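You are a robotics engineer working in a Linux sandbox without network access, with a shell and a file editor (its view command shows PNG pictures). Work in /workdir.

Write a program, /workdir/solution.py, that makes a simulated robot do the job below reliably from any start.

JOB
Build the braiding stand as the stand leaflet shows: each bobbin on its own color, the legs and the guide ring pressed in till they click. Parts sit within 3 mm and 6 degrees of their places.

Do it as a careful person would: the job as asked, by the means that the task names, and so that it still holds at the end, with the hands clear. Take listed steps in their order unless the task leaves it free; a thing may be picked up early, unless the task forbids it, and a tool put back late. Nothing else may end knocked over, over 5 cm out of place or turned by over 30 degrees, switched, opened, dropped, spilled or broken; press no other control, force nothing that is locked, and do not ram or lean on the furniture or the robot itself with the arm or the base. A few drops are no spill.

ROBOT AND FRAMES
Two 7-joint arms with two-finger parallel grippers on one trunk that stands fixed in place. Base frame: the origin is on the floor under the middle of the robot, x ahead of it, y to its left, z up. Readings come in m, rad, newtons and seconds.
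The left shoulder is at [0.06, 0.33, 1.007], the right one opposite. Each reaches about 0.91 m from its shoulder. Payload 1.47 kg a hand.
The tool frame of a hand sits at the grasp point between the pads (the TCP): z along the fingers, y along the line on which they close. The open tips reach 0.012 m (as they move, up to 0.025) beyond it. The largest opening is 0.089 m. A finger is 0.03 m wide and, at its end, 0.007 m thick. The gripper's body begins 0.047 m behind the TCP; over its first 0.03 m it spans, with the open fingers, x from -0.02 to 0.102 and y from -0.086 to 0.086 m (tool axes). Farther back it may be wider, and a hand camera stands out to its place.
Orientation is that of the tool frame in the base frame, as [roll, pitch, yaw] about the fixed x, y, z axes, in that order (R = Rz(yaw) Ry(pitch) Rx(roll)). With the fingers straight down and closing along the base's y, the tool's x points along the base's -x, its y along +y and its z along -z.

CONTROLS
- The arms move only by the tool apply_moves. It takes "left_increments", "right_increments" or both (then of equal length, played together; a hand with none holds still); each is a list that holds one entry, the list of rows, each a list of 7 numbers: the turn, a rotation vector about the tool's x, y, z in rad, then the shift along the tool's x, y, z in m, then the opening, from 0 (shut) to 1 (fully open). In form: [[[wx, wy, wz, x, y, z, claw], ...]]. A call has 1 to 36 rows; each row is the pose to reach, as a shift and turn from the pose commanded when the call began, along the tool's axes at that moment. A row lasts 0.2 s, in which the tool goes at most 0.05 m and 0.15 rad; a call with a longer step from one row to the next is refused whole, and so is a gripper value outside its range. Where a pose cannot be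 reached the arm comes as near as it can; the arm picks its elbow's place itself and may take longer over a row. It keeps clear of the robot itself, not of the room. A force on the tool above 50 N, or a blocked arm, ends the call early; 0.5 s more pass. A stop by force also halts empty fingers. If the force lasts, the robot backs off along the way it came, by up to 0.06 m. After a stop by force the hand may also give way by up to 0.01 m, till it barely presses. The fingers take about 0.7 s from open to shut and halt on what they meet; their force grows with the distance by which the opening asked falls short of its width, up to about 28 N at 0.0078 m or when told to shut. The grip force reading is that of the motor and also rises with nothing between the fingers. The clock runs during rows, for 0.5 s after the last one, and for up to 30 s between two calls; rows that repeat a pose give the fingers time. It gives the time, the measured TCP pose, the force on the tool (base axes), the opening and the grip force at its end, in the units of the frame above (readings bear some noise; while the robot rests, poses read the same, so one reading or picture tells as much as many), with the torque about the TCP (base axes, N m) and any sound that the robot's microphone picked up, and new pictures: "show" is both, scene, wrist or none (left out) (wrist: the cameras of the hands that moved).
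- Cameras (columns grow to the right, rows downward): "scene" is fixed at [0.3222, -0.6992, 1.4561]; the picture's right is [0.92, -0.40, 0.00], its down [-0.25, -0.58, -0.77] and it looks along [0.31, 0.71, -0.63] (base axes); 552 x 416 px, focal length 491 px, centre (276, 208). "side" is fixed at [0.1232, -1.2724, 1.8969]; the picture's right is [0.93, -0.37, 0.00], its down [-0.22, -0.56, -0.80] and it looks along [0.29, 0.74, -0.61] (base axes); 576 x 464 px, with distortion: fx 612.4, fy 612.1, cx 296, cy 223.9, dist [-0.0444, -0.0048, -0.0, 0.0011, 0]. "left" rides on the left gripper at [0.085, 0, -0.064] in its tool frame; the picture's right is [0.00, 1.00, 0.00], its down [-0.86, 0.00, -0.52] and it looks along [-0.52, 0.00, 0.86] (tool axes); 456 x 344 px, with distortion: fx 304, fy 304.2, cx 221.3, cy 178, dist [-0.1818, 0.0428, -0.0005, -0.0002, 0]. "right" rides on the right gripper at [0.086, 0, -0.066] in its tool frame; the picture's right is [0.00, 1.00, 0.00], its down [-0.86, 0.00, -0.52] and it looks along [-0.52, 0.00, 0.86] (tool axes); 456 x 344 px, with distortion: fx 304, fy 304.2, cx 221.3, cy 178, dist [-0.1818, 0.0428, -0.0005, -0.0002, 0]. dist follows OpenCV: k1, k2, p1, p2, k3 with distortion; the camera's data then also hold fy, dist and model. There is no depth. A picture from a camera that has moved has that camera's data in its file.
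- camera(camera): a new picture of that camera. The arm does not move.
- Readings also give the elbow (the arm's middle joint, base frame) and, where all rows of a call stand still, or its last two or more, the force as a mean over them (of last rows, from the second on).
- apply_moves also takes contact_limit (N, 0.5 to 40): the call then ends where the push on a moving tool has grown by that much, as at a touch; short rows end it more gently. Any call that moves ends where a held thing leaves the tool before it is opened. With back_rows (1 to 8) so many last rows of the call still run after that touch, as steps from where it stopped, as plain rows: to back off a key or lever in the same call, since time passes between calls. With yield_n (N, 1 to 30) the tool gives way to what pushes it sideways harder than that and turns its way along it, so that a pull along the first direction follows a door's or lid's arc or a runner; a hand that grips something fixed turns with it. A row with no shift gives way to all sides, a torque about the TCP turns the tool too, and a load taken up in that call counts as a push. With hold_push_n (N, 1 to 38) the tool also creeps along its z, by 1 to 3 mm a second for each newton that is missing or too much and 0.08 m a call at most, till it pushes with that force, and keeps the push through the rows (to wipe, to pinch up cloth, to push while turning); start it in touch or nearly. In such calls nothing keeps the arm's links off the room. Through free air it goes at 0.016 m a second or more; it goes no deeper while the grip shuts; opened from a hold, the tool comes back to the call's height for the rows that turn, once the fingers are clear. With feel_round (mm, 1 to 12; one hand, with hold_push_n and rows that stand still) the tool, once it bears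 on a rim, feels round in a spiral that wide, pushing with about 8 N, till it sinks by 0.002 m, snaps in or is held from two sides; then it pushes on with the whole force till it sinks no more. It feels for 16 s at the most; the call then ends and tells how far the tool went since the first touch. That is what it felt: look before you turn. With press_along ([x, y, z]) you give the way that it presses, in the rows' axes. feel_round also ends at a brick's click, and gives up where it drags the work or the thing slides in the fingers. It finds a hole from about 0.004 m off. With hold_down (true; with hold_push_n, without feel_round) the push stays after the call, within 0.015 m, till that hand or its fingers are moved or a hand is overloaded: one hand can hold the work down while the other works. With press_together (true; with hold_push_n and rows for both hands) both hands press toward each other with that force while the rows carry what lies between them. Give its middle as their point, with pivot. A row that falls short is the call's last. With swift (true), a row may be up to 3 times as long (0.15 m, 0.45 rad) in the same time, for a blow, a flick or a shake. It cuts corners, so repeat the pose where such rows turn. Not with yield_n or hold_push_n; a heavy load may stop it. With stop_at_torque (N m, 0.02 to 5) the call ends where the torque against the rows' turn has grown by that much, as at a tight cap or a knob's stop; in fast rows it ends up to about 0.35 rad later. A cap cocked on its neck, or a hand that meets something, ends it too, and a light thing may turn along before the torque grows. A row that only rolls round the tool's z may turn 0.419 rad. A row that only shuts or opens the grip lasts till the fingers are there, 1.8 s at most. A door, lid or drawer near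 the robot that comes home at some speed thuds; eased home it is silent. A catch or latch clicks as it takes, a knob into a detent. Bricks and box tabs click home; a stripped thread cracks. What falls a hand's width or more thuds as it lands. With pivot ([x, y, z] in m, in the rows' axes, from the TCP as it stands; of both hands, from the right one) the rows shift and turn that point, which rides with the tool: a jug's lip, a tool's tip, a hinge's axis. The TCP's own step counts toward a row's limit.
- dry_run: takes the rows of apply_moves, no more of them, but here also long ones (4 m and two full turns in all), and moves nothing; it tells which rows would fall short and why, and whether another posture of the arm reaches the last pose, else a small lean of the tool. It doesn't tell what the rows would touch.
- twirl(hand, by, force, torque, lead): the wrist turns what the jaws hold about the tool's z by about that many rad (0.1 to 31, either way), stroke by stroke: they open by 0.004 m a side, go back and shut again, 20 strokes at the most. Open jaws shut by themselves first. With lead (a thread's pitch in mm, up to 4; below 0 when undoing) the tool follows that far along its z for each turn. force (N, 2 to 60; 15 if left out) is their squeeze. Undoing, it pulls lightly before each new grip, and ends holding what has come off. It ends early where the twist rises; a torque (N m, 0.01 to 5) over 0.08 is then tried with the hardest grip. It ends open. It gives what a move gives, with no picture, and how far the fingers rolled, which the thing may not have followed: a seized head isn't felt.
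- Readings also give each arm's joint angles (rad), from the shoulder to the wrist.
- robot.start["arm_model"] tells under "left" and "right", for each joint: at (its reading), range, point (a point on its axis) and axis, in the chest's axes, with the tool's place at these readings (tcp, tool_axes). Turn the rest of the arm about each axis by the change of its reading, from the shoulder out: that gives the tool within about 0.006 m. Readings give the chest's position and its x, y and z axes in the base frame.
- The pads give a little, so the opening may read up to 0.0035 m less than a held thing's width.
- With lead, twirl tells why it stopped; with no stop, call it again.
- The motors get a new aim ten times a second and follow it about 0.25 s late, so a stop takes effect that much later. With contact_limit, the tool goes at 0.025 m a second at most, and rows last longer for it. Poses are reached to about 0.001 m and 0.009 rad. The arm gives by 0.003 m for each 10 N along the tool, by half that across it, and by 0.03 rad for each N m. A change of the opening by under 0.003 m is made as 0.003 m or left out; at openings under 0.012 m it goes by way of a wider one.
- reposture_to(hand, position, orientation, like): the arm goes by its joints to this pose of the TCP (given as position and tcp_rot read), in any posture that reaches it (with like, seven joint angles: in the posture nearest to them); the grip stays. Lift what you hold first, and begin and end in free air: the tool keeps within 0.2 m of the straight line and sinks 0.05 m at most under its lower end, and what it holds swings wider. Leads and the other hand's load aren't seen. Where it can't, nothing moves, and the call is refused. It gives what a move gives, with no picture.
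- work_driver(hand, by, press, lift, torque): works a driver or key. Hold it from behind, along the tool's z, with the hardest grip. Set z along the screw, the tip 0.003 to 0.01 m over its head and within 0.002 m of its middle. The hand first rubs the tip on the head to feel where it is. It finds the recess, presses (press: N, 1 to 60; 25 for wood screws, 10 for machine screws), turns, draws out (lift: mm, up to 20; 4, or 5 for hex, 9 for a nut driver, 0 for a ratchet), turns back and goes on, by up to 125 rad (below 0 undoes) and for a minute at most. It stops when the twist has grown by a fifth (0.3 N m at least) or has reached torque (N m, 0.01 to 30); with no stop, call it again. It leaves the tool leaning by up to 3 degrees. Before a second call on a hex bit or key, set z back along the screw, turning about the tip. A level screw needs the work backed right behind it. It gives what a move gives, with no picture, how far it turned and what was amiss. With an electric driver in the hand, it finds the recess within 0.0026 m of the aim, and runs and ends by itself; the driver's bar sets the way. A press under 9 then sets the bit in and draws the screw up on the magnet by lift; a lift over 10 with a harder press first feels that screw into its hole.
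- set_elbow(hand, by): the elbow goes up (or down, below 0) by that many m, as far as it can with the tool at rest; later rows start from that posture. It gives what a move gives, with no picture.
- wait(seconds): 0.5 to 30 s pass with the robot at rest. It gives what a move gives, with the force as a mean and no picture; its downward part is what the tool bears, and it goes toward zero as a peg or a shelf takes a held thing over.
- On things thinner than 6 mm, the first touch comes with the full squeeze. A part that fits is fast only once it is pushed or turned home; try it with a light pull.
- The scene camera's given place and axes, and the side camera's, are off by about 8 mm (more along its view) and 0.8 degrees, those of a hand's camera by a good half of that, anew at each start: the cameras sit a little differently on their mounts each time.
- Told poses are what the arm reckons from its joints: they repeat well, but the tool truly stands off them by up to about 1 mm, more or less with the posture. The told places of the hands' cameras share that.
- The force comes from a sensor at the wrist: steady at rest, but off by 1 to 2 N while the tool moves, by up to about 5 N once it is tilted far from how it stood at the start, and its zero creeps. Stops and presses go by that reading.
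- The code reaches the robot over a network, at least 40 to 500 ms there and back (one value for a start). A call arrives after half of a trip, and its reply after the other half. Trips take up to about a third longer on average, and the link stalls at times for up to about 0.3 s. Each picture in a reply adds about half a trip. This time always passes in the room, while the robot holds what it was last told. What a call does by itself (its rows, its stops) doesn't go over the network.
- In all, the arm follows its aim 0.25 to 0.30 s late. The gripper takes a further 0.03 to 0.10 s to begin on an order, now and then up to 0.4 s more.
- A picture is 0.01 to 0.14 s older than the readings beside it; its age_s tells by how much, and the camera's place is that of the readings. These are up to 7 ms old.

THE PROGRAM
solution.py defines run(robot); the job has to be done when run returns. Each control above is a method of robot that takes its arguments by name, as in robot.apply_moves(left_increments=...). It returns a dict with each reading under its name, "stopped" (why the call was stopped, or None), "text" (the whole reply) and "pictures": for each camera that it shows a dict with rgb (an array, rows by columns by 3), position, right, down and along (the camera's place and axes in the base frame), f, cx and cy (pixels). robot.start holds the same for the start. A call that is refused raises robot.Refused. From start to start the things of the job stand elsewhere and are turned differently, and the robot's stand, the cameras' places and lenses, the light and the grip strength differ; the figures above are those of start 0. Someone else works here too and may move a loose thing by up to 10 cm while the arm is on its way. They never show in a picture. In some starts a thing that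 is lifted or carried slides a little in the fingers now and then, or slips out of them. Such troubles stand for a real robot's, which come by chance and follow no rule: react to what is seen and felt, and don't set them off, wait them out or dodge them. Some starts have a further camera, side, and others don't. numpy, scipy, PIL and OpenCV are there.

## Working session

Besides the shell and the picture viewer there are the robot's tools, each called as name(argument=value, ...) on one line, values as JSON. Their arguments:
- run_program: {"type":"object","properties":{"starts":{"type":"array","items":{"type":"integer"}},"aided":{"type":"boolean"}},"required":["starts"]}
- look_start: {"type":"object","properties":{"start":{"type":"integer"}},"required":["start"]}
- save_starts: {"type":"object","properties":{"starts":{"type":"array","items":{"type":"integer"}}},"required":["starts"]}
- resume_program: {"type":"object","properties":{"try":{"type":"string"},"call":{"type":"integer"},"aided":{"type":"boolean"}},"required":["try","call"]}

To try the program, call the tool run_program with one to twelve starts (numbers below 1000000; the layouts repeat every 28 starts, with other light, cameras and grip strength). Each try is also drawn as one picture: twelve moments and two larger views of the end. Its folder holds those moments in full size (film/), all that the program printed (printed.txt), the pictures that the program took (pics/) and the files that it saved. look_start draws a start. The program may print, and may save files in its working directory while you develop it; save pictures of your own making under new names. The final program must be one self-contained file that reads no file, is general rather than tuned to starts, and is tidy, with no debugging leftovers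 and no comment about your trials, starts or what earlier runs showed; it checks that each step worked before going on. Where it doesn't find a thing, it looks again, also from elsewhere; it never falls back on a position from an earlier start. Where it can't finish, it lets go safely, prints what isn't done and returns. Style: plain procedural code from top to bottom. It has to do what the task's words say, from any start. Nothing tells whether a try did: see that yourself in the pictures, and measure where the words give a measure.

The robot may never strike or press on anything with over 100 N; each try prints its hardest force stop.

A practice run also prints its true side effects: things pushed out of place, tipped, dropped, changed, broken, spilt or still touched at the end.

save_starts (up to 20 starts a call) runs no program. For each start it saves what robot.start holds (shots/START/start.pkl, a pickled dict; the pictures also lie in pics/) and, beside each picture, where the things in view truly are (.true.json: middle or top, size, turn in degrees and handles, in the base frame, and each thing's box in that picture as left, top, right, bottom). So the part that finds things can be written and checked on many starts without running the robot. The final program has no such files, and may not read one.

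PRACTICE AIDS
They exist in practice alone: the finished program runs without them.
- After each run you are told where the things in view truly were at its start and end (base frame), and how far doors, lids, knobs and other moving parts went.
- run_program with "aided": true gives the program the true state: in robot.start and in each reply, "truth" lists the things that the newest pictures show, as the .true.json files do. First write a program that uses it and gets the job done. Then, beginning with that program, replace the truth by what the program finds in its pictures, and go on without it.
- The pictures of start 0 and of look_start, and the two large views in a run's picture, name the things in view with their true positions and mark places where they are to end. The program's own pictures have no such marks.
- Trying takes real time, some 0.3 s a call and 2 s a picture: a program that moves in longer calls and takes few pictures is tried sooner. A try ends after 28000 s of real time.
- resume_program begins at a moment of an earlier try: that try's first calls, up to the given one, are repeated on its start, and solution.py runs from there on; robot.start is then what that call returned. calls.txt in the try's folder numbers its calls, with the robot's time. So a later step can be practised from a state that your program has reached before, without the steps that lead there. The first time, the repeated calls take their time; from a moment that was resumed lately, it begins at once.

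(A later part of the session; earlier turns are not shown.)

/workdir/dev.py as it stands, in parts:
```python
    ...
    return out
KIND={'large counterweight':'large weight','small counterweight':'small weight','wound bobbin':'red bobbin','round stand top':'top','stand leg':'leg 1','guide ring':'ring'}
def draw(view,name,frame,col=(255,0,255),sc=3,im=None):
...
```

```bash
cd /workdir && cat src/p7.py src/dev_rec.py
```

```text
# ---------------------------------------------------------------- handling

def feel_to(job, hand, end, pace=0.004):
    """Goes slowly to a pose and stops at a touch. Gives how far short it ended."""
    for _ in range(3):
        poses = between(job['aim'][hand], end, pace)
        if send(job, hand, poses[:30], contact_limit=4) or len(poses) <= 30:
            break
    return norm((measured(job, hand) - end)[:3, 3])


def bear_down(job, hand, zero, force, depth):
    """Presses straight down, up to a click, that force or that depth, and then takes the load off.

    The arm gives sideways under load, so each step steers against the drift and the side force.
    """
    start, aim, clicks = measured(job, hand), job['aim'][hand], job['clicks']
    for _ in range(30):
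        load, now = force_on(job, hand) - zero, measured(job, hand)
        if job['clicks'] > clicks or load[2] > force or now[2, 3] < start[2, 3] - depth:
            break
        step = 0.7 * (start - now)[:3, 3] + 0.0003 * load
        step[2] = -min(0.0035, 0.0015 + (force - load[2]) / 3000)
        ahead = shifted(job['aim'][hand], step) @ pose(turn=0.7 * turn_of(inverse(now) @ start))
        if send(job, hand, [ahead] * 2, loaded=True):
            break
    back = shifted(aim, (measured(job, hand) - start)[2, 3] * UP)
    send(job, hand, between(job['aim'][hand], back, 0.008), loaded=True)


def look_again(job, hand, name):
    """Renews a part's pose with a close picture, and checks that it is still where the survey showed it."""
    frame, close, blockers = job['parts'][name], photograph(job, hand), blockers_of(job, [name])
    if name not in LEGS + ['top']:
        frame = search_near(name, frame[:3, 3], [close] + job['views'], job['stand'], blockers)[1]
    merit, seen = judge(name, frame, [close], blockers, STANDING)
    if merit < LEAST_MERIT - 0.1 or norm((seen - frame)[:3, 3]) > 0.005:
        raise Setback('it is no longer where it was seen')
    job['parts'][name] = seen if name in LEGS + ['top'] else frame


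def holds(job, hand, name):
    return abs(opening_of(job, hand) - PARTS[name]['width'] + 0.001) < 0.004


def check_hold(job, hand, name):
    if not holds(job, hand, name):
        raise Setback('the fingers stand at %.1f mm' % (1000 * opening_of(job, hand)))


def pick_up(job, hand, name, target):
    """Takes a part and lifts it; its target is its seat where None. Gives the pose in which to leave it."""
    for looked in (False, True):
        cost, frame, tool, goal = plan(job, hand, name, seat_of(job, name) if target is None else target)
        if cost == np.inf:
            raise Setback('no grasp was found')
        set_fingers(job, hand, PARTS[name]['width'] + ROOM)
        travel(job, hand, standoff(job, hand, tool))
        if not looked:
            look_again(job, hand, name)
    job['way out'] = job['aim'][hand]
    job['failed'].append(tool)  # till the hold is sure
    if feel_to(job, hand, tool) > 0.004:
        raise Setback('the fingers touched something on their way to it')
    set_fingers(job, hand, 0)
    check_hold(job, hand, name)
    job['failed'].pop()
    lag = (inverse(tool) @ measured(job, hand))[:3, 3] * (1, 0, 1)  # the fingers centre the part along y
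    job['held'] = name, shifted(inverse(tool) @ frame, -lag)
    job['origin'], job['way out'] = inverse(job['stand']) @ frame, None
    move(job, hand, shifted(measured(job, hand), 0.03 * UP))
    check_hold(job, hand, name)
    return goal


def look_in_hand(job, hand, grasp, doubt):
    """Takes a picture from which it corrects both how the part sits in the fingers and where the stand is.

    A part that has slid or swung far from the given grasp must match better by doubt to be believed.
    """
    name, view, tool = job['held'][0], photograph(job, hand), measured(job, hand)
    pinch = pose((0, 0, tip_reach(PARTS[name]['width']) - 0.008))
    size = np.array([radius_of(name), radius_of(name), height_of(name) / 2])

    def slid(change):
        return pinch @ pose(change[:3], change[3:6]) @ inverse(pinch) @ grasp

    def in_camera(change, view):  # the last two unknowns allow for chamfered edges
        return inverse(view['camera']) @ tool @ slid(change) @ np.diag([*(1 + change[[6, 6, 7]] / size), 1])

    results = []
    roll, twist = (0.01, 0.04) if name == 'top' else (0.004, 0.004)  # the top rolls on the finger in its bore
    for slide, swing in itertools.product(0.003 * np.arange(-2, 4), 0.04 * np.array([0, 1, 2.5, 5, 8, 11, -1, -2.5, -5, -8, -11])):
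        spread = (0.0015 + 0.01 * abs(swing), 0.0007, 0.0007 + abs(slide), roll, 0.015 + abs(swing), twist, 0.0003, 0.0003)
        change, (share,) = align(name, [view], in_camera, spread, [], (5, 3, 2, 2),
                                 np.array([0, 0, slide, 0, swing, 0, 0, 0]))
        results.append((share - doubt * bool(slide or swing), change))
    share, change = max(results, key=lambda result: result[0])
    job['held'] = name, slid(change) if share > 0.25 else grasp
    refit_stand(job, [view], blockers_of(job, [name])[2:] + part_solids(name, tool @ job['held'][1]), 0.0015)


def thread_on(job, hand, goal, entry):
    """Lowers the held part onto its pin or into its socket, which begins at entry above the goal.

    Where it meets the rim, it lifts and tries again a little to the side, in a widening spiral.
    Tells whether it went down.
    """
    name, grasp = job['held']
    tool, rim, zero = goal @ inverse(grasp), entry, force_on(job, hand)

    def gap():
        return (measured(job, hand) - tool)[2, 3]

    for count in range(14):
        aside = 0.00075 * np.sqrt(count) * np.array([np.cos(2.4 * count), np.sin(2.4 * count), 0])
        move(job, hand, shifted(tool, aside + (rim + 0.0035) * UP))
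        feel_to(job, hand, shifted(tool, aside - 0.004 * UP), 0.0025)
        if gap() < rim - 0.0035 and (gap() > 0.002 or name in LEGS):
            bear_down(job, hand, zero, 15 if name in LEGS else 6, gap() + 0.004)
        if gap() < entry / 2:
            return norm((measured(job, hand) - tool)[:2, 3]) < 0.0045
        rim = max(gap(), entry - 0.002)
    return False


def let_go(job, hand, frame):
    """Opens the fingers, leaves the part at frame and draws back."""
    name = job['held'][0]
    set_fingers(job, hand, PARTS[name]['width'] + ROOM)
    job['parts'][name], job['held'] = frame, None
    move(job, hand, standoff(job, hand, measured(job, hand)))


def put_down(job, hand, goal):
    """Leaves the held part standing or lying free."""
    name, grasp = job['held']
    travel(job, hand, shifted(goal @ inverse(grasp), 0.025 * UP))
    feel_to(job, hand, shifted(goal @ inverse(grasp), -0.004 * UP))
    rights_itself = goal[2, 2] > 0.8
    let_go(job, hand, resting_pose(job, name, np.eye(4), goal[:3, 3]) if rights_itself else goal)


def insert(job, hand, on_stand, entry):
    """Brings the held part onto a pin or into a socket, at a pose in the stand's frame, and leaves it there."""
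    name, grasp = job['held']

    def hover():
        return shifted(job['stand'] @ on_stand @ inverse(job['held'][1]), (entry + HOVER) * UP)

    travel(job, hand, hover())
    for doubt in (0.12, 1, 0):
        check_hold(job, hand, name)
        look_in_hand(job, hand, grasp, doubt)
        move(job, hand, hover())
        if thread_on(job, hand, job['stand'] @ on_stand, entry):
            let_go(job, hand, job['stand'] @ on_stand)
            return
        move(job, hand, hover())
    raise Setback('it did not go into its seat')


def press_home(job, hand, name):
    """Presses a part down with the fingertips till it clicks: a leg on its shoulder, the ring on its flange."""
    seat, clicks, is_leg = seat_of(job, name), job['clicks'], name in LEGS
    opening, height = (0.007, 0.058) if is_leg else (0.038, 0.0105)
    tools = []
    for lean in np.radians(np.arange(-30, 31, 5)):
        edge = (0, 0, -0.007 * np.tan(abs(lean))) if is_leg else (0.012 * np.sign(lean), 0, 0)
        tools.append(pose((0, 0, height + PARTS[name]['proud'] + 0.004)) @ hand_pose(0, lean)
                     @ pose(edge - tip_reach(opening) * UP))
    tools = (seat @ spins()[:, None] @ np.array(tools)).reshape(-1, 4, 4)
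    costs = pose_costs(job, hand, tools, name, seat, opening, 0.01) + 8 * (1 + tools[:, 2, 2])
    if costs.min() == np.inf:
        raise Setback('no way to press it was found')
    tool = tools[costs.argmin()]
    set_fingers(job, hand, opening + ROOM * is_leg)
    travel(job, hand, (tool + standoff(job, hand, tool)) / 2)
    job['way out'] = standoff(job, hand, tool)
    feel_to(job, hand, tool)
    zero = force_on(job, hand)
    if is_leg:
        set_fingers(job, hand, 0)
    feel_to(job, hand, shifted(measured(job, hand), -0.012 * UP))
    if job['clicks'] == clicks:
        bear_down(job, hand, zero, 42, 0.008)
    set_fingers(job, hand, opening + ROOM * is_leg)
    move(job, hand, job['way out'])
    job['way out'] = None


def in_seat(job, name, views):
    """Whether the pictures show a part in its seat."""
    seat = seat_of(job, name)
    merit, frame = judge(name, seat, views, blockers_of(job, [name]), STANDING)
    return merit > 0.3 and norm((frame - seat)[:3, 3]) < 0.005


# ---------------------------------------------------------------- the job

def build_in(job, name):
    """Does one step of the leaflet, or else sets the part down where it can be grasped better."""
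    job['searches'] = 0 if name in job['parts'] else job['searches'] + 1
    if name not in job['parts']:
        raise Setback('it was not found')
    clicks = job['clicks']
    if norm((job['parts'][name] - seat_of(job, name))[:3, 3]) > 0.006:
        hand, target = choose(job, name)
        use_hand(job, hand)
        goal = pick_up(job, hand, name, target)
        if target is not None:
            put_down(job, hand, goal)
            take_stock(job)
            return
        clicks = job['clicks']
        insert(job, hand, inverse(job['stand']) @ goal, PARTS[name]['entry'])
        if not in_seat(job, name, [photograph(job, hand)]):
            raise Setback('the picture does not show it in its seat')
    if 'proud' in PARTS[name]:
        for _ in range(3):
            if job['clicks'] == clicks:
                press_home(job, job['hand'], name)
        if job['clicks'] == clicks:
            job['doubts'].append('no click was heard from the ' + name)
    job['done'].append(name)


def free_hand(job):
    """After a setback: puts what the hand still holds back where it came from, and draws the hand clear."""
    hand = job['hand']
    if job['held'] and holds(job, hand, job['held'][0]):
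        name, origin = job['held'][0], job['origin']
        try:
            if name in LEGS and origin[2, 2] > 0.9:
                insert(job, hand, origin, 0.0145)
            else:
                put_down(job, hand, job['stand'] @ origin)
        except Setback as setback:
            print('the %s could not be put back: %s' % (name, setback))
            feel_to(job, hand, shifted(job['aim'][hand], -0.3 * UP))
            let_go(job, hand, measured(job, hand) @ job['held'][1])
    job['held'] = None
    set_fingers(job, hand, min(opening_of(job, hand) + ROOM * (job['claw'][hand] == 0), FULL_OPENING))
    way_out, job['way out'] = job['way out'], None
    if way_out is not None:
        move(job, hand, way_out)


def run(robot):
    job, setbacks, lost = new_job(robot), 0, True
    try:
        get_ready(job)
    except Setback as setback:
        print('not done: nothing was built, as', setback)
        return
    for name in SEATS:
        for _ in range(10):
            if name in job['done'] or setbacks > 20 or job['searches'] > 2:
                break
            try:
                if lost:
                    take_stock(job)
                    lost = False
                build_in(job, name)
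            except (Setback, robot.Refused) as setback:
                print('%s: %s' % (name, setback))
                setbacks, lost = setbacks + 1, True
                with contextlib.suppress(Setback, robot.Refused):
                    free_hand(job)
        if name not in job['done']:
            print('not done:', ', '.join(name for name in SEATS if name not in job['done']))
            break
    with contextlib.suppress(Setback, robot.Refused):
        travel(job, job['hand'], parking_pose(job['hand']))
    for doubt in job['doubts']:
        print('not confirmed:', doubt)


import pickle,sys,time
np.set_printoptions(precision=4,suppress=True,linewidth=170)
LOG=dict(views=[],sends=[],events=[])
JOB={}
def say(*a):
    t=JOB['job']['reading']['time'] if 'job' in JOB else 0
    LOG['events'].append('%6.1f '%t+' '.join(str(x) for x in a))
_new_job=new_job
def new_job(robot):
    JOB['job']=_new_job(robot); return JOB['job']
_photograph=photograph
def photograph(job,hand):
    robot=job['robot']; got={}
    class R:
        def camera(self,**k):
            got['r']=robot.camera(**k); return got['r']
    job['robot']=R()
    try: v=_photograph(job,hand)
    finally: job['robot']=robot
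    pic=dict(got['r']['pictures'][hand])
    LOG['views'].append(dict(tag=sys._getframe(1).f_code.co_name,hand=hand,pic=pic,tool=measured(job,hand),opening=opening_of(job,hand),truth=got['r'].get('truth'),
        q=job['reading'][hand+'_joint angles'],time=job['reading']['time'],parts=dict(job['parts']),stand=job.get('stand'),held=job['held'],mount=job['mount'][hand],done=list(job['done']),board=dict(job['board'][hand])))
    JOB['truth']=got['r'].get('truth')
    return v
_send=send
def send(job,hand,poses,loaded=False,**o):
    r=_send(job,hand,poses,loaded,**o); R=job['reading']
    who=sys._getframe(1).f_code.co_name
    LOG['sends'].append(dict(hand=hand,who=who,end=poses[-1],o=o,r={k:v for k,v in R.items() if k not in('pictures','truth')}))
    lag=(measured(job,hand)-poses[-1])[:3,3]*1000
    if who not in('move','set_fingers') or (who=='set_fingers' and job['claw'][hand]==0) or r or R.get('heard') or (norm(lag)>3 and len(poses)<20):
        say('   ',who,hand[0],measured(job,hand)[:3,3],'lag',lag.round(1),'F',force_on(job,hand).round(1),'op',R[hand+'_opening'],R.get('heard') or '',('touch' if 'changed by as much' in r else r[:150]) if r else '',R[hand+'_joint angles'] if who=='move' else '')
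    return r
def mm(v): return (np.array(v)*1000).round(1)
def near_truth(frame):
    T=JOB.get('truth')
    if not T: return ''
    t=min(T,key=lambda t:norm(frame[:3,3]-t['centre'])); return 'truth %s err %s tilt %s'%(t['name'],mm(frame[:3,3]-t['centre']),t['tilt'])
def wrap(name,after):
    f=globals()[name]
    def g(*a,**k):
        t=time.process_time(); r=f(*a,**k); after(r,time.process_time()-t,*a); return r
    globals()[name]=g
def deg(f): return round(float(np.degrees(np.arccos(np.clip(f[2,2],-1,1)))),1)
wrap('choose',lambda r,t,job,name:say('CHOOSE',name,r[0],'seat' if r[1] is None else ('relay',r[1][:3,3],deg(r[1])),'%.1fs'%t))
def _plan(r,t,job,hand,name,target):
    if r[1] is None: say('  plan',hand,'none'); return
    g=inverse(r[2])@r[1]; pl=r[3]@inverse(g)
    say('  plan',hand,'%.2f'%r[0],'pick tilt %.0f %s'%(180-deg(r[2]),posture_for(job,hand,r[2])[4:].round(1)),'place tilt %.0f %s'%(180-deg(pl),posture_for(job,hand,pl)[4:].round(1)),'grasp',mm(g[:3,3]),'%.1fs'%t)
wrap('plan',_plan)
def _rp(r,t,job,hand,tool,j):
    R=job['reading']; LOG['sends'].append(dict(hand=hand,who='reposture',end=tool,o={},r={k:v for k,v in R.items() if k not in('pictures','truth')}))
    d=joints_of(job,hand)-j
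    if not r or abs(d[1])>.05 or np.abs(d[3:]).max()>.15 or abs(d[0])>.4 or norm((measured(job,hand)-tool)[:3,3])>.003 or R.get('heard'): say('  reposture',hand,r,np.round(j,2),d.round(2),mm((measured(job,hand)-tool)[:3,3]),R.get('heard') or '')
wrap('reposture',_rp)
wrap('look_again',lambda r,t,job,hand,name:say('  look',job['parts'][name][:3,3],deg(job['parts'][name]),near_truth(job['parts'][name]),'%.1fs'%t))
def _judge(r,t,name,frame,*a):
    who=sys._getframe(2).f_code.co_name
    if who in('in_seat','look_again','take_stock'): say('  judge',who,name,'%.2f'%r[0],mm((r[1]-frame)[:3,3]))
wrap('judge',_judge)
def _sn(r,t,name,place,*a):
    if sys._getframe(2).f_code.co_name=='look_again': say('  search %.2f'%r[0],'' if r[1] is None else (mm(r[1][:3,3]-place),deg(r[1])))
wrap('search_near',_sn)
def _al(r,t,name,*a):
    who=sys._getframe(2).f_code.co_name
    if who=='look_in_hand': JOB.setdefault('ih',[]).append((r[1][0],r[0]))
    elif name=='base': say('  align',who,name,mm(r[0]),np.round(r[1],2))
wrap('align',_al)
def _ih(r,t,job,hand,grasp,doubt):
    R=JOB.pop('ih'); R.insert(0,R.pop(22)); b=max(R[1:],key=lambda x:x[0])
    say('  in hand %.2f'%R[0][0],mm(R[0][1][:5]),'alt %.2f'%b[0],mm(b[1][:5]),'TAKEN' if b[0]-doubt>R[0][0] else '',near_truth(measured(job,hand)@job['held'][1]))
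wrap('look_in_hand',_ih)
wrap('thread_on',lambda r,t,job,hand,goal,entry:say('  lowered',r,mm((measured(job,hand)@job['held'][1]-goal)[:3,3])))
wrap('take_stock',lambda r,t,job:say('STOCK %.0fs'%t,job['stands']['left'][:3,3],job['stands']['right'][:3,3],{n:(f[:3,3].round(3).tolist(),deg(f)) for n,f in job['parts'].items() if n not in job['done']}))
_init=Setback.__init__
def _sb(self,*a): _init(self,*a); say('SETBACK',*a)
Setback.__init__=_sb
_run=run
def run(robot):
    try: _run(robot)
    finally:
        LOG['truth']=robot.start.get('truth'); pickle.dump(LOG,open('data.pkl','wb')); open('log.txt','w').write('\n'.join(LOG['events'])+'\n')
```

```bash
cd /workdir && cat src/x_exp.py; ls runs | tail -22; cat t15.py t16.py; grep -l "feel" runs/*/printed.txt | tail -5
```

```text
def run(robot):
    np.set_printoptions(precision=2, suppress=True, linewidth=200)
    job = new_job(robot)
    job['signs'] = {'left': np.array([-1, 1, -1, 1, -1, 1, -1]), 'right': np.ones(7)}
    unfold(job)
    hand = 'left'
    rng = np.random.default_rng(1)
    goals = []
    while len(goals) < 22:
        t = pose((rng.uniform(.38, .8), rng.uniform(-.1, .42), rng.uniform(.97, 1.05)), rng.uniform(0, 1.0) * unit(np.r_[rng.normal(size=2), 0])) @ hand_pose(rng.uniform(-3, 3), 0)
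        c = posture_for(job, hand, t)
        if reach_left(job, hand, t) > .005 and c[5] > .3 and abs(c[4]) < 1.6 and abs(c[6]) < 2.6 and c[3] < 2.85:
            goals.append((t, c))
    out = open('exp.txt', 'w')
    for mode in ('rows', 'joints'):
        reposture(job, hand, parking_pose(hand), RESTING_JOINTS)
        for t, c in goals:
            q0, t0 = joints_of(job, hand), job['reading']['time']
            ok = True
            if mode == 'rows':
                a = posture_for(job, hand, job['aim'][hand])
                n = int(np.abs(c - a).max() / 0.01) + 2
                P = [arm_at(job, hand, a + (c - a) * s)[0] for s in np.linspace(0, 1, n)]
                rows = [job['aim'][hand]]
                for p in P:
                    d = inverse(rows[-1]) @ p
                    if norm(d[:3, 3]) > .03 or norm(turn_of(d)) > .11: rows.append(p)
                rows = rows[1:] + [t]
                for k in range(0, len(rows), 20):
                    try:
                        send(job, hand, rows[k:k + 20])
                    except robot.Refused as e:
                        ok = False
            else:
                ok = reposture(job, hand, t, c * job['signs'][hand])
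            q = joints_of(job, hand)
            print(mode, ok, '%.1fs' % (job['reading']['time'] - t0), 'can', c, 'dev', q - c, 'err %.1f' % (1000 * norm((measured(job, hand) - t)[:3, 3])), job['reading']['stopped'] or '', file=out)
        print(job['reading']['text'][:900], file=out)
    print(robot.dry_run(**rows_for(job, hand, [shifted(job['aim'][hand], (0.5, 0, 0))])), file=out)
    out.close()
017_start10
017_start15
017_start22
017_start4
017_start6
018_start11
018_start14
018_start2
018_start3
018_start5
018_start7
018_start8
018_start9
019_start3
020_start227
020_start235
020_start236
020_start237
020_start239
020_start240
020_start245
020_start246
# pokes per part
from dev import *
import re,collections
res=collections.defaultdict(list)
for path in sys.argv[1:]:
    name=None; pk=None
    for l in open(path+'/log.txt'):
        m=re.search(r'CHOOSE (.*?) (left|right) ',l)
        if m: name=m.group(1).split()[-1] if 'bobbin' in l else re.sub(r' \d','',m.group(1))
        if 'in hand' in l: pk=[]
        if pk is not None and 'feel_to' in l: pk.append('%.0f'%(float(re.search(r'lag \[\s*(\S+)\s+(\S+)\s+(\S+?)\s*\]',l).group(3))-4))
        if pk is not None and 'bear_down' in l and not pk[-1].endswith('b'): pk[-1]+='b'
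        if 'lowered' in l: res[name].append(','.join(pk)+('' if 'True' in l else 'X')); pk=None
for n,r in res.items(): print(n,len(r),' | '.join(r))
import re,sys
for path in sys.argv[1:]:
    name=None; n=0; prev=False
    for l in open(path+'/log.txt'):
        m=re.search(r'CHOOSE (.*?) (left|right) ',l)
        if m: name=m.group(1)+' '+m.group(2)[0]; prev=False
        if ' plan ' in l and 'grasp' in l: pl=re.sub(r'.*pick','pick',l.strip())
        if 'align fit base' in l: al=l.split('base')[1].strip()
        if 'in hand' in l: ih=l.strip(); n=0
        if 'feel_to' in l: n+=1
        if 'lowered' in l:
            if (n>7 or prev) and name[:4]!='ring' and not ('017' in path and name[:3]=='top'):
                if not prev: print(path[5:],name,re.sub(' +',' ',pl))
                print('    ',re.sub(' +',' ',ih.replace('truth ','').replace('wound ','')),'|',n,re.sub(' +',' ',l.split('lowered')[1].strip()))
            prev='False' in l
runs/008_start0/printed.txt
```

```bash
cd /workdir && grep -n "feel" runs/008_start0/printed.txt | cut -c1-600 | head -12; grep -n -B2 -A12 "feel_round" runs/008_start0/solution.py | head -70; python t15.py runs/020_*
```

```text
8:   feel 46.5 [0.6898 0.0177 0.7698] [0.006 0.003 1.   ] [-3.3, -8.5, 7.4] [-0.53, -1.98, 5.44] None [-0.0006, 0.0016, -0.0011] 
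14:   feel 73.8 [0.6897 0.0157 0.7843] [-0.036 -0.032  0.999] [-0.2, -0.2, 0.2] [-0.86, -0.54, 5.67] None [-0.0011, -0.0012, -0.0008] ght hand): it sank and bears again, or is held from two sides; the com
19:   feel 101.4 [0.7552 0.0152 0.7705] [-0.013  0.005  1.   ] [0.4, 0.6, 0.5] [-1.83, 1.32, 4.22] None [-0.0008, -0.0001, -0.0205] ft hand): it sank and bears again, or is held from two sides; the comm
24:   feel 126.8 [0.6242 0.0158 0.7709] [-0.003 -0.     1.   ] [0.5, 0.1, 0.2] [-2.1, 1.05, 4.29] None [-0.0013, 0.0002, -0.0214] ft hand): it sank and bears again, or is held from two sides; the comm
29:   feel 150.4 [ 0.7257 -0.0201  0.7565] [0.005 0.001 1.   ] [-4.9, 2.7, 1.2] [-0.45, 0.41, 4.22] snap [-0.0006, 0.0011, -0.0131] ft hand): it sank and bears again, or is held from two sides; the comm
30:   feel 152.7 [ 0.7266 -0.0206  0.7563] [-0.002  0.004  1.   ] [-9.5, 4.9, 10.5] [-8.73, 4.27, 8.21] None None 
31:   feel 154.9 [ 0.7291 -0.0214  0.7566] [-0.01   0.008  1.   ] [-11.3, 5.5, 15.2] [-11.1, 5.48, 13.95] None None 
32:   feel 157.1 [ 0.7303 -0.0222  0.7565] [-0.018  0.011  1.   ] [-12.6, 5.9, 19.9] [-12.69, 6.05, 18.8] None None 
33:   feel 159.4 [ 0.732  -0.0232  0.7538] [-0.025  0.015  1.   ] [-12.8, 6.3, 24.1] [-13.28, 6.24, 22.91] None None 
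34:   feel 161.6 [ 0.7361 -0.0251  0.7351] [-0.031  0.017  0.999] [0.0, 0.7, 19.2] [-5.6, 2.95, 22.4] None None 
35:   feel 163.8 [ 0.7371 -0.0257  0.7198] [-0.031  0.018  0.999] [-6.3, 3.0, 34.2] [-2.73, 1.87, 26.11] None None 
43:   feel 187.8 [0.7273 0.051  0.7569] [-0.007  0.006  1.   ] [-3.3, 1.5, 9.1] [-1.76, 0.78, 7.68] snap None 
97-def feel(h,n,mm=3,rows=5):
98-    R=pose(h)[1]
99:    kw=dict(feel_round=mm) if mm else {}
100-    r=note(S['robot'].apply_moves(**{h+'_increments':[[[0,0,0,0,0,0,S[h+'claw']]]*rows]},hold_push_n=n,press_along=[float(v) for v in -R.T@UP],**kw))
101-    where(h,'feel')
102-def where(h,t):
103-    r=S['r'];p,R=pose(h); print('  ',t,r['time'],np.round(p+R@S['rel'],4),np.round(R@S['ax'],3),r[h+'_contact_force'],r.get(h+'_mean force'),r.get('heard'),r.get(f'the {h} tool went since the first touch'),(r['stopped'] or '')[20:90])
104-def place(h,c,rim,az,tilt,high,w,tag,n=10,off=(0,0,0)):
105-    R=frame(az,tilt); p=np.array(c)-R@S['rel']+off
106-    g(h,np.r_[p[:2],high],R); g(h,p+UP*(rim+0.02),R); g(h,p+UP*(rim+0.003),R); where(h,tag); snap(h,tag+'_over')
107-    quiet(push,h,[0,0,-rim-0.005],3); where(h,'touch')
108-    if (pose(h)[0]+pose(h)[1]@S['rel'])[2]>c[2]+0.002: feel(h,n)
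109-def leave(h,w,high,tag):
110-    claw(h,(w+0.012)/0.089); p,R=pose(h); g(h,p+UP*0.04); snap(h,tag+'_done'); g(h,np.r_[p[:2],high])
111-def run(robot):
large weight 8 -1 | 30,28,30,31,-2 | -1 | -1 | 1 | 30,30,31,31,-2 | -1 | 29b
small weight 8 -0 | -2 | 15b,16,16,17,-2 | 15b | 14b,14,14,14,14,14,14,14,14,13b,13b,5b | 16,16,16,18,-1 | 0 | 16,-1
bobbin 30 17b,16b,17,17,16b,17,17,17,17,16b,17,16b,15bX | 2b | 19,-1 | 18,-2 | -1 | 20,20,20,20,20,20,20,20,20,20,20,20,19,20X | -0 | -1 | -2 | -0 | -2 | -2 | -1 | 19,-1 | -0 | -0 | -1 | 18b | -1 | 0 | -1 | -0 | -1 | -1 | 18b,19,19,18,19,18,19,19,18,19,19,18,19,18X | -1 | -0 | -1 | 19,19,20,19,-1 | -2
leg 24 13,2b | 13,1b | 2b | 1b | 1b | 1b | 2b | 14,13,14,14,14,2b | 1b | 1b | 12,1b | 13,13,13,1b | 1b | 2b | 12,14,2b | 2b | 1b | 2b | 1b | 1b | 2b | 1b | 14,15,2b | 0b
top 6 -1 | -1 | 0 | 11,0 | 0 | 0
ring 10 7b,7b,9,9,7b | 9b,9,9,10,9,9,10,10,9,10,10,10,10,10X | 9b,9,8,9,10,9,10,10,9,10,10,10,10,10X | 10b,10,10,10,11,10,11,11,10,11,11,11,11,10X | 0 | 9b,9,9,9,10,9,10,10,9,10,11,10,10,9X | 8b | 9b,8,11,2b | 1 | 0
```

```bash
cd /workdir && grep -h "in hand" runs/01[789]_*/log.txt runs/020_*/log.txt | grep -E "TAKEN|in hand 0\.[0-4]" | sed 's/  */ /g; s/truth //; s/counterweight/w/; s/wound //; s/stand //' | cut -c1-170 | head -50; grep -h "in hand" runs/01[789]_*/log.txt runs/020_*/log.txt | wc -l
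```

```text
 201.7 in hand 0.46 [ -0. 0. 0.3 0.7 -12.2] alt 0.61 [ -1. 0.2 0.4 -0.6 -73.6] TAKEN bobbin err [-0.8 0. -0.3] tilt 3
 743.7 in hand 0.68 [-0.6 -0.1 0.1 -2.4 -8.4] alt 0.68 [-0.7 -0. 0.1 -2.2 -9.3] TAKEN round top err [-0.5 -1.2 -0.6] tilt 1
 422.3 in hand 0.38 [ 0.5 -0.6 -1. -0.3 -0.8] alt 0.50 [ 0.3 -0.6 -5.9 0.2 -115.6] bobbin err [-0.9 -3.4 1.1] tilt 0
 494.3 in hand 0.26 [-0.9 0.6 -0. -0.1 7.5] alt 0.31 [ -1.8 1. -0.2 -0.7 -41.8] bobbin err [-8.9 -1.8 -1.3] tilt 34
 928.5 in hand 0.72 [-0.3 0.7 -1.4 -2.8 -2.1] alt 0.72 [-0.3 0.7 -1.4 -2.8 -2.4] TAKEN round top err [ 2. -0.2 -1.3] tilt 1
 162.6 in hand 0.52 [ -1.1 0.1 0.1 -0.5 -13.6] alt 0.65 [ -1.5 -0.2 1.3 -0.4 -74.9] TAKEN small w err [-2.6 -3.1 1.1] tilt 7
 290.8 in hand 0.37 [ 0.7 -0.6 0.5 0.2 -12.5] alt 0.53 [ -1.3 -0.5 8.1 -0. -36.4] TAKEN bobbin err [ 2.5 -1.6 4.5] tilt 0
 449.2 in hand 0.48 [ 1.4 0.3 0.4 1.7 -22.9] alt 0.70 [ 0. 0.7 3.7 -0.3 65.3] TAKEN bobbin err [ 1.7 -0.6 -0. ] tilt 1
 290.0 in hand 0.40 [0.2 0.1 0. 1.4 4.8] alt 0.48 [ 0.8 0.5 -0.2 0.9 -125.7] bobbin err [-0. -1.1 -0.4] tilt 0
 337.7 in hand 0.49 [-1.1 0.3 0.4 -1.1 -1.1] alt 0.49 [-1.1 0.4 0.4 -0.9 0.2] bobbin err [-0.7 1. 1.4] tilt 0
 386.4 in hand 0.48 [-1.1 -0.2 -0.2 0.4 9.4] alt 0.47 [-1.1 -0.2 -0.2 0. 14.7] bobbin err [-0.2 -0.5 0.6] tilt 2
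 168.1 in hand 0.41 [-1.3 1.1 -0.2 -0.3 2.8] alt 0.60 [-1.9 1.2 -1.1 -0.9 59.3] TAKEN small w err [-0.4 -0.7 -2.2] tilt 2
 309.2 in hand 0.46 [-0.7 1.4 0.5 1.5 4. ] alt 0.48 [-0.7 1.4 0.5 1.9 6. ] bobbin err [-0.1 -0.4 -1.7] tilt 0
 349.3 in hand 0.38 [ 0.5 -0. -0. -1. 5.1] alt 0.42 [ 0.2 0.3 0.8 1.2 -2.5] bobbin err [-0.1 1.5 -2.3] tilt 0
 232.3 in hand 0.54 [ 1.3 -1.2 0.7 -1.4 -24.8] alt 0.70 [ -0. -1.2 0.4 -0.5 -117.3] TAKEN bobbin err [-1.4 1.9 2. ] tilt 0
 217.9 in hand 0.48 [-0.6 0. -0.1 -0.2 16.6] alt 0.49 [-0.6 0. -0. -0.2 21.2] bobbin err [ 0.3 1. -1.1] tilt 0
 380.5 in hand 0.46 [-0.2 0.5 0.3 -0.1 10.4] alt 0.47 [ 0.2 0.3 2.2 0.1 -144.2] bobbin err [ 0.1 -0.1 -0.3] tilt 1
 127.7 in hand 0.64 [ 0.1 -1.1 0.4 -0. 18.5] alt 0.80 [ -0.1 -1. 0.7 0.3 -12.2] TAKEN large w err [-0.2 0.6 -2.7] tilt 0
 396.6 in hand 0.49 [ 0.1 -0. 0.5 -0.1 -0.2] alt 0.52 [ 0.6 -0.1 0.7 1.8 -125.7] bobbin err [-0.5 0.4 -2.5] tilt 0
 225.9 in hand 0.39 [ 0.2 -0.5 0.3 -0.4 -12.9] alt 0.75 [ -3.3 -0.7 4.7 0.3 -33.2] TAKEN small w err [ 0.5 -0.2 -1.7] tilt 1
 289.6 in hand 0.49 [ -0.2 -0.7 0.3 1.7 -15.1] alt 0.68 [ -3.2 -0.2 5.3 -0.2 172.6] TAKEN bobbin err [ 3.4 0.4 -4.6] tilt 2
 391.6 in hand 0.48 [ 0.4 -0.5 0.3 0.4 22.9] alt 0.73 [ -4.9 -0.5 11.3 -0.2 425.6] bobbin err [-0.5 0.1 -0.6] tilt 11
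 441.9 in hand 0.40 [ 0.1 0.7 0.7 0.1 11.7] alt 0.44 [-1.4 1. 2.5 -0.6 12.2] bobbin err [-0.1 -0.8 1.4] tilt 1
 782.7 in hand 0.66 [-0.3 -0.8 -0.1 -1. 6. ] alt 0.82 [ 0.7 -0.9 -1.5 -1.7 -24.6] TAKEN leg err [ 0.5 -0.8 3.4] tilt 0
 367.1 in hand 0.45 [ 1. 0.7 -0.7 -0.6 0.7] alt 0.51 [ -2.2 0.7 -0.5 -1.8 -60.2] bobbin err [1.8 2.5 0.3] tilt 1
 180.9 in hand 0.58 [ 0.6 0.3 0.6 1.3 10.3] alt 0.71 [ -1.2 -0.2 3. -0. -41. ] TAKEN small w err [-1.6 -0.2 -2.8] tilt 0
 414.5 in hand 0.46 [ 0.2 -0.5 0.2 5.1 -15.5] alt 0.77 [ 2.1 -0.8 -0.9 1.6 -105.8] leg err [ 2.2 0.8 -2.6] tilt 5
 454.3 in hand 0.30 [0.7 0.7 0.1 1.4 2.9] alt 0.70 [ 2.2 -0.8 -0.9 1.2 -205.5] TAKEN leg err [ 0. 1.6 -0. ] tilt 11
 163.3 in hand 0.60 [ 0.1 -0.6 0.5 -0.2 23.8] alt 0.77 [ -0.8 -0.6 2.4 0.2 -35.9] TAKEN small w err [-1.4 0.2 -4.5] tilt 0
 371.4 in hand 0.49 [-0.4 0.7 -0.2 0.4 8.6] alt 0.49 [-0.4 0.6 -0.1 0.7 11.1] bobbin err [-0.1 1. 0.5] tilt 1
 691.8 in hand 0.33 [ 0.6 -0.5 0.1 -1.9 26.3] alt 0.65 [ 1. -0.4 -1.3 0. -157.6] TAKEN leg err [-0.5 1.2 1.2] tilt 8
 788.7 in hand 0.49 [ 0.7 -0.7 0.4 -2.9 -1.9] alt 0.50 [ 0.3 -0.6 0.9 -2.7 -6. ] guide ring err [ 0.8 0.8 -0.8] tilt 1
 230.2 in hand 0.57 [ 1.2 0.6 0.4 1.7 -10.9] alt 0.80 [ -2.2 0.8 8.2 -0. 395.6] TAKEN bobbin err [ 8.4 0.5 -4.7] tilt 1
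 353.1 in hand 0.49 [ 0.8 -0.4 0.3 -0.4 14.9] alt 0.52 [ 0.4 -0.4 0.8 0.6 4.1] bobbin err [ 1.2 -0.1 0.7] tilt 0
 441.0 in hand 0.46 [ 0.1 -0.3 0.3 -0.3 1.3] alt 0.46 [ 0.2 -0.3 0.3 -0.2 1.4] bobbin err [-0.1 -1. 0.8] tilt 0
 232.9 in hand 0.63 [-0.3 -0.1 0.2 1.6 -5.4] alt 0.76 [ -3.5 -0. 0.6 -0.2 -152.6] TAKEN bobbin err [-3.1 -0.3 -1. ] tilt 1
 204.3 in hand 0.46 [-0. 0.2 0.1 -0.1 12.3] alt 0.50 [ 2.9 0.5 -4.8 -0.5 -111.4] bobbin err [-0. -0.1 -0.5] tilt 0
 297.0 in hand 0.46 [-0.9 0.3 -0.3 -0.3 6.6] alt 0.47 [ 0.5 0.4 0.3 -0.5 -169.5] bobbin err [-0.5 0.6 -1.4] tilt 0
 770.6 in hand 0.55 [ 0.1 0.3 -0.4 -0.9 -20.5] alt 0.55 [ 0.6 0.3 -0.9 -1. -23. ] TAKEN guide ring err [ 0.2 -0.3 -0.9] tilt 0
 328.9 in hand 0.48 [-0.8 1.4 0.2 0.7 2.3] alt 0.47 [-0.9 1.3 0.2 1.3 2.1] bobbin err [-1. -0.1 -0.7] tilt 0
 235.6 in hand 0.59 [ 0.4 0.2 1. -0.4 31.3] alt 0.80 [ -1.2 0.2 3. 0.1 -12.5] TAKEN large w err [-0.4 0.7 0. ] tilt 0
 269.8 in hand 0.59 [ 1.2 1. 0.3 -0.2 -8.8] alt 0.72 [ 0. 0.8 2.3 -0.4 -100.5] TAKEN small w err [ 2.6 3.2 -2.7] tilt 3
 483.9 in hand 0.49 [-1.4 0.4 -0.4 -0.5 2.7] alt 0.49 [-1.5 0.4 -0.3 -0.8 2.8] bobbin err [1.1 2.2 0.1] tilt 0
 448.6 in hand 0.37 [-0.2 -0.2 -0.2 -1.9 10.1] alt 0.51 [ -1.7 -0.1 0.3 -1.2 -10.7] TAKEN bobbin err [-1.1 0.5 -0.2] tilt 1
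 492.6 in hand 0.43 [-1.5 0.3 -0.3 0.9 22.3] alt 0.44 [-1.8 0.3 -0.2 1.4 32.4] bobbin err [-0.2 1.1 1. ] tilt 0
 405.2 in hand 0.64 [-0.3 1.4 0. 1.1 -9.2] alt 0.77 [ -1.5 1.3 5. 0.1 180.9] TAKEN bobbin err [ 2.7 0.3 -4.3] tilt 1
 233.1 in hand 0.44 [ 0.5 -0.5 0.1 -0. -7.6] alt 0.53 [ 1.5 -0.5 -6.7 -0. -258.9] bobbin err [1.2 2.1 1. ] tilt 0
 511.9 in hand 0.51 [ 0.5 1.2 0.4 0.4 -6.6] alt 0.72 [ -2.1 1.3 4.1 -0.3 -89.9] TAKEN bobbin err [ 1.3 1. -1.6] tilt 3
244
```

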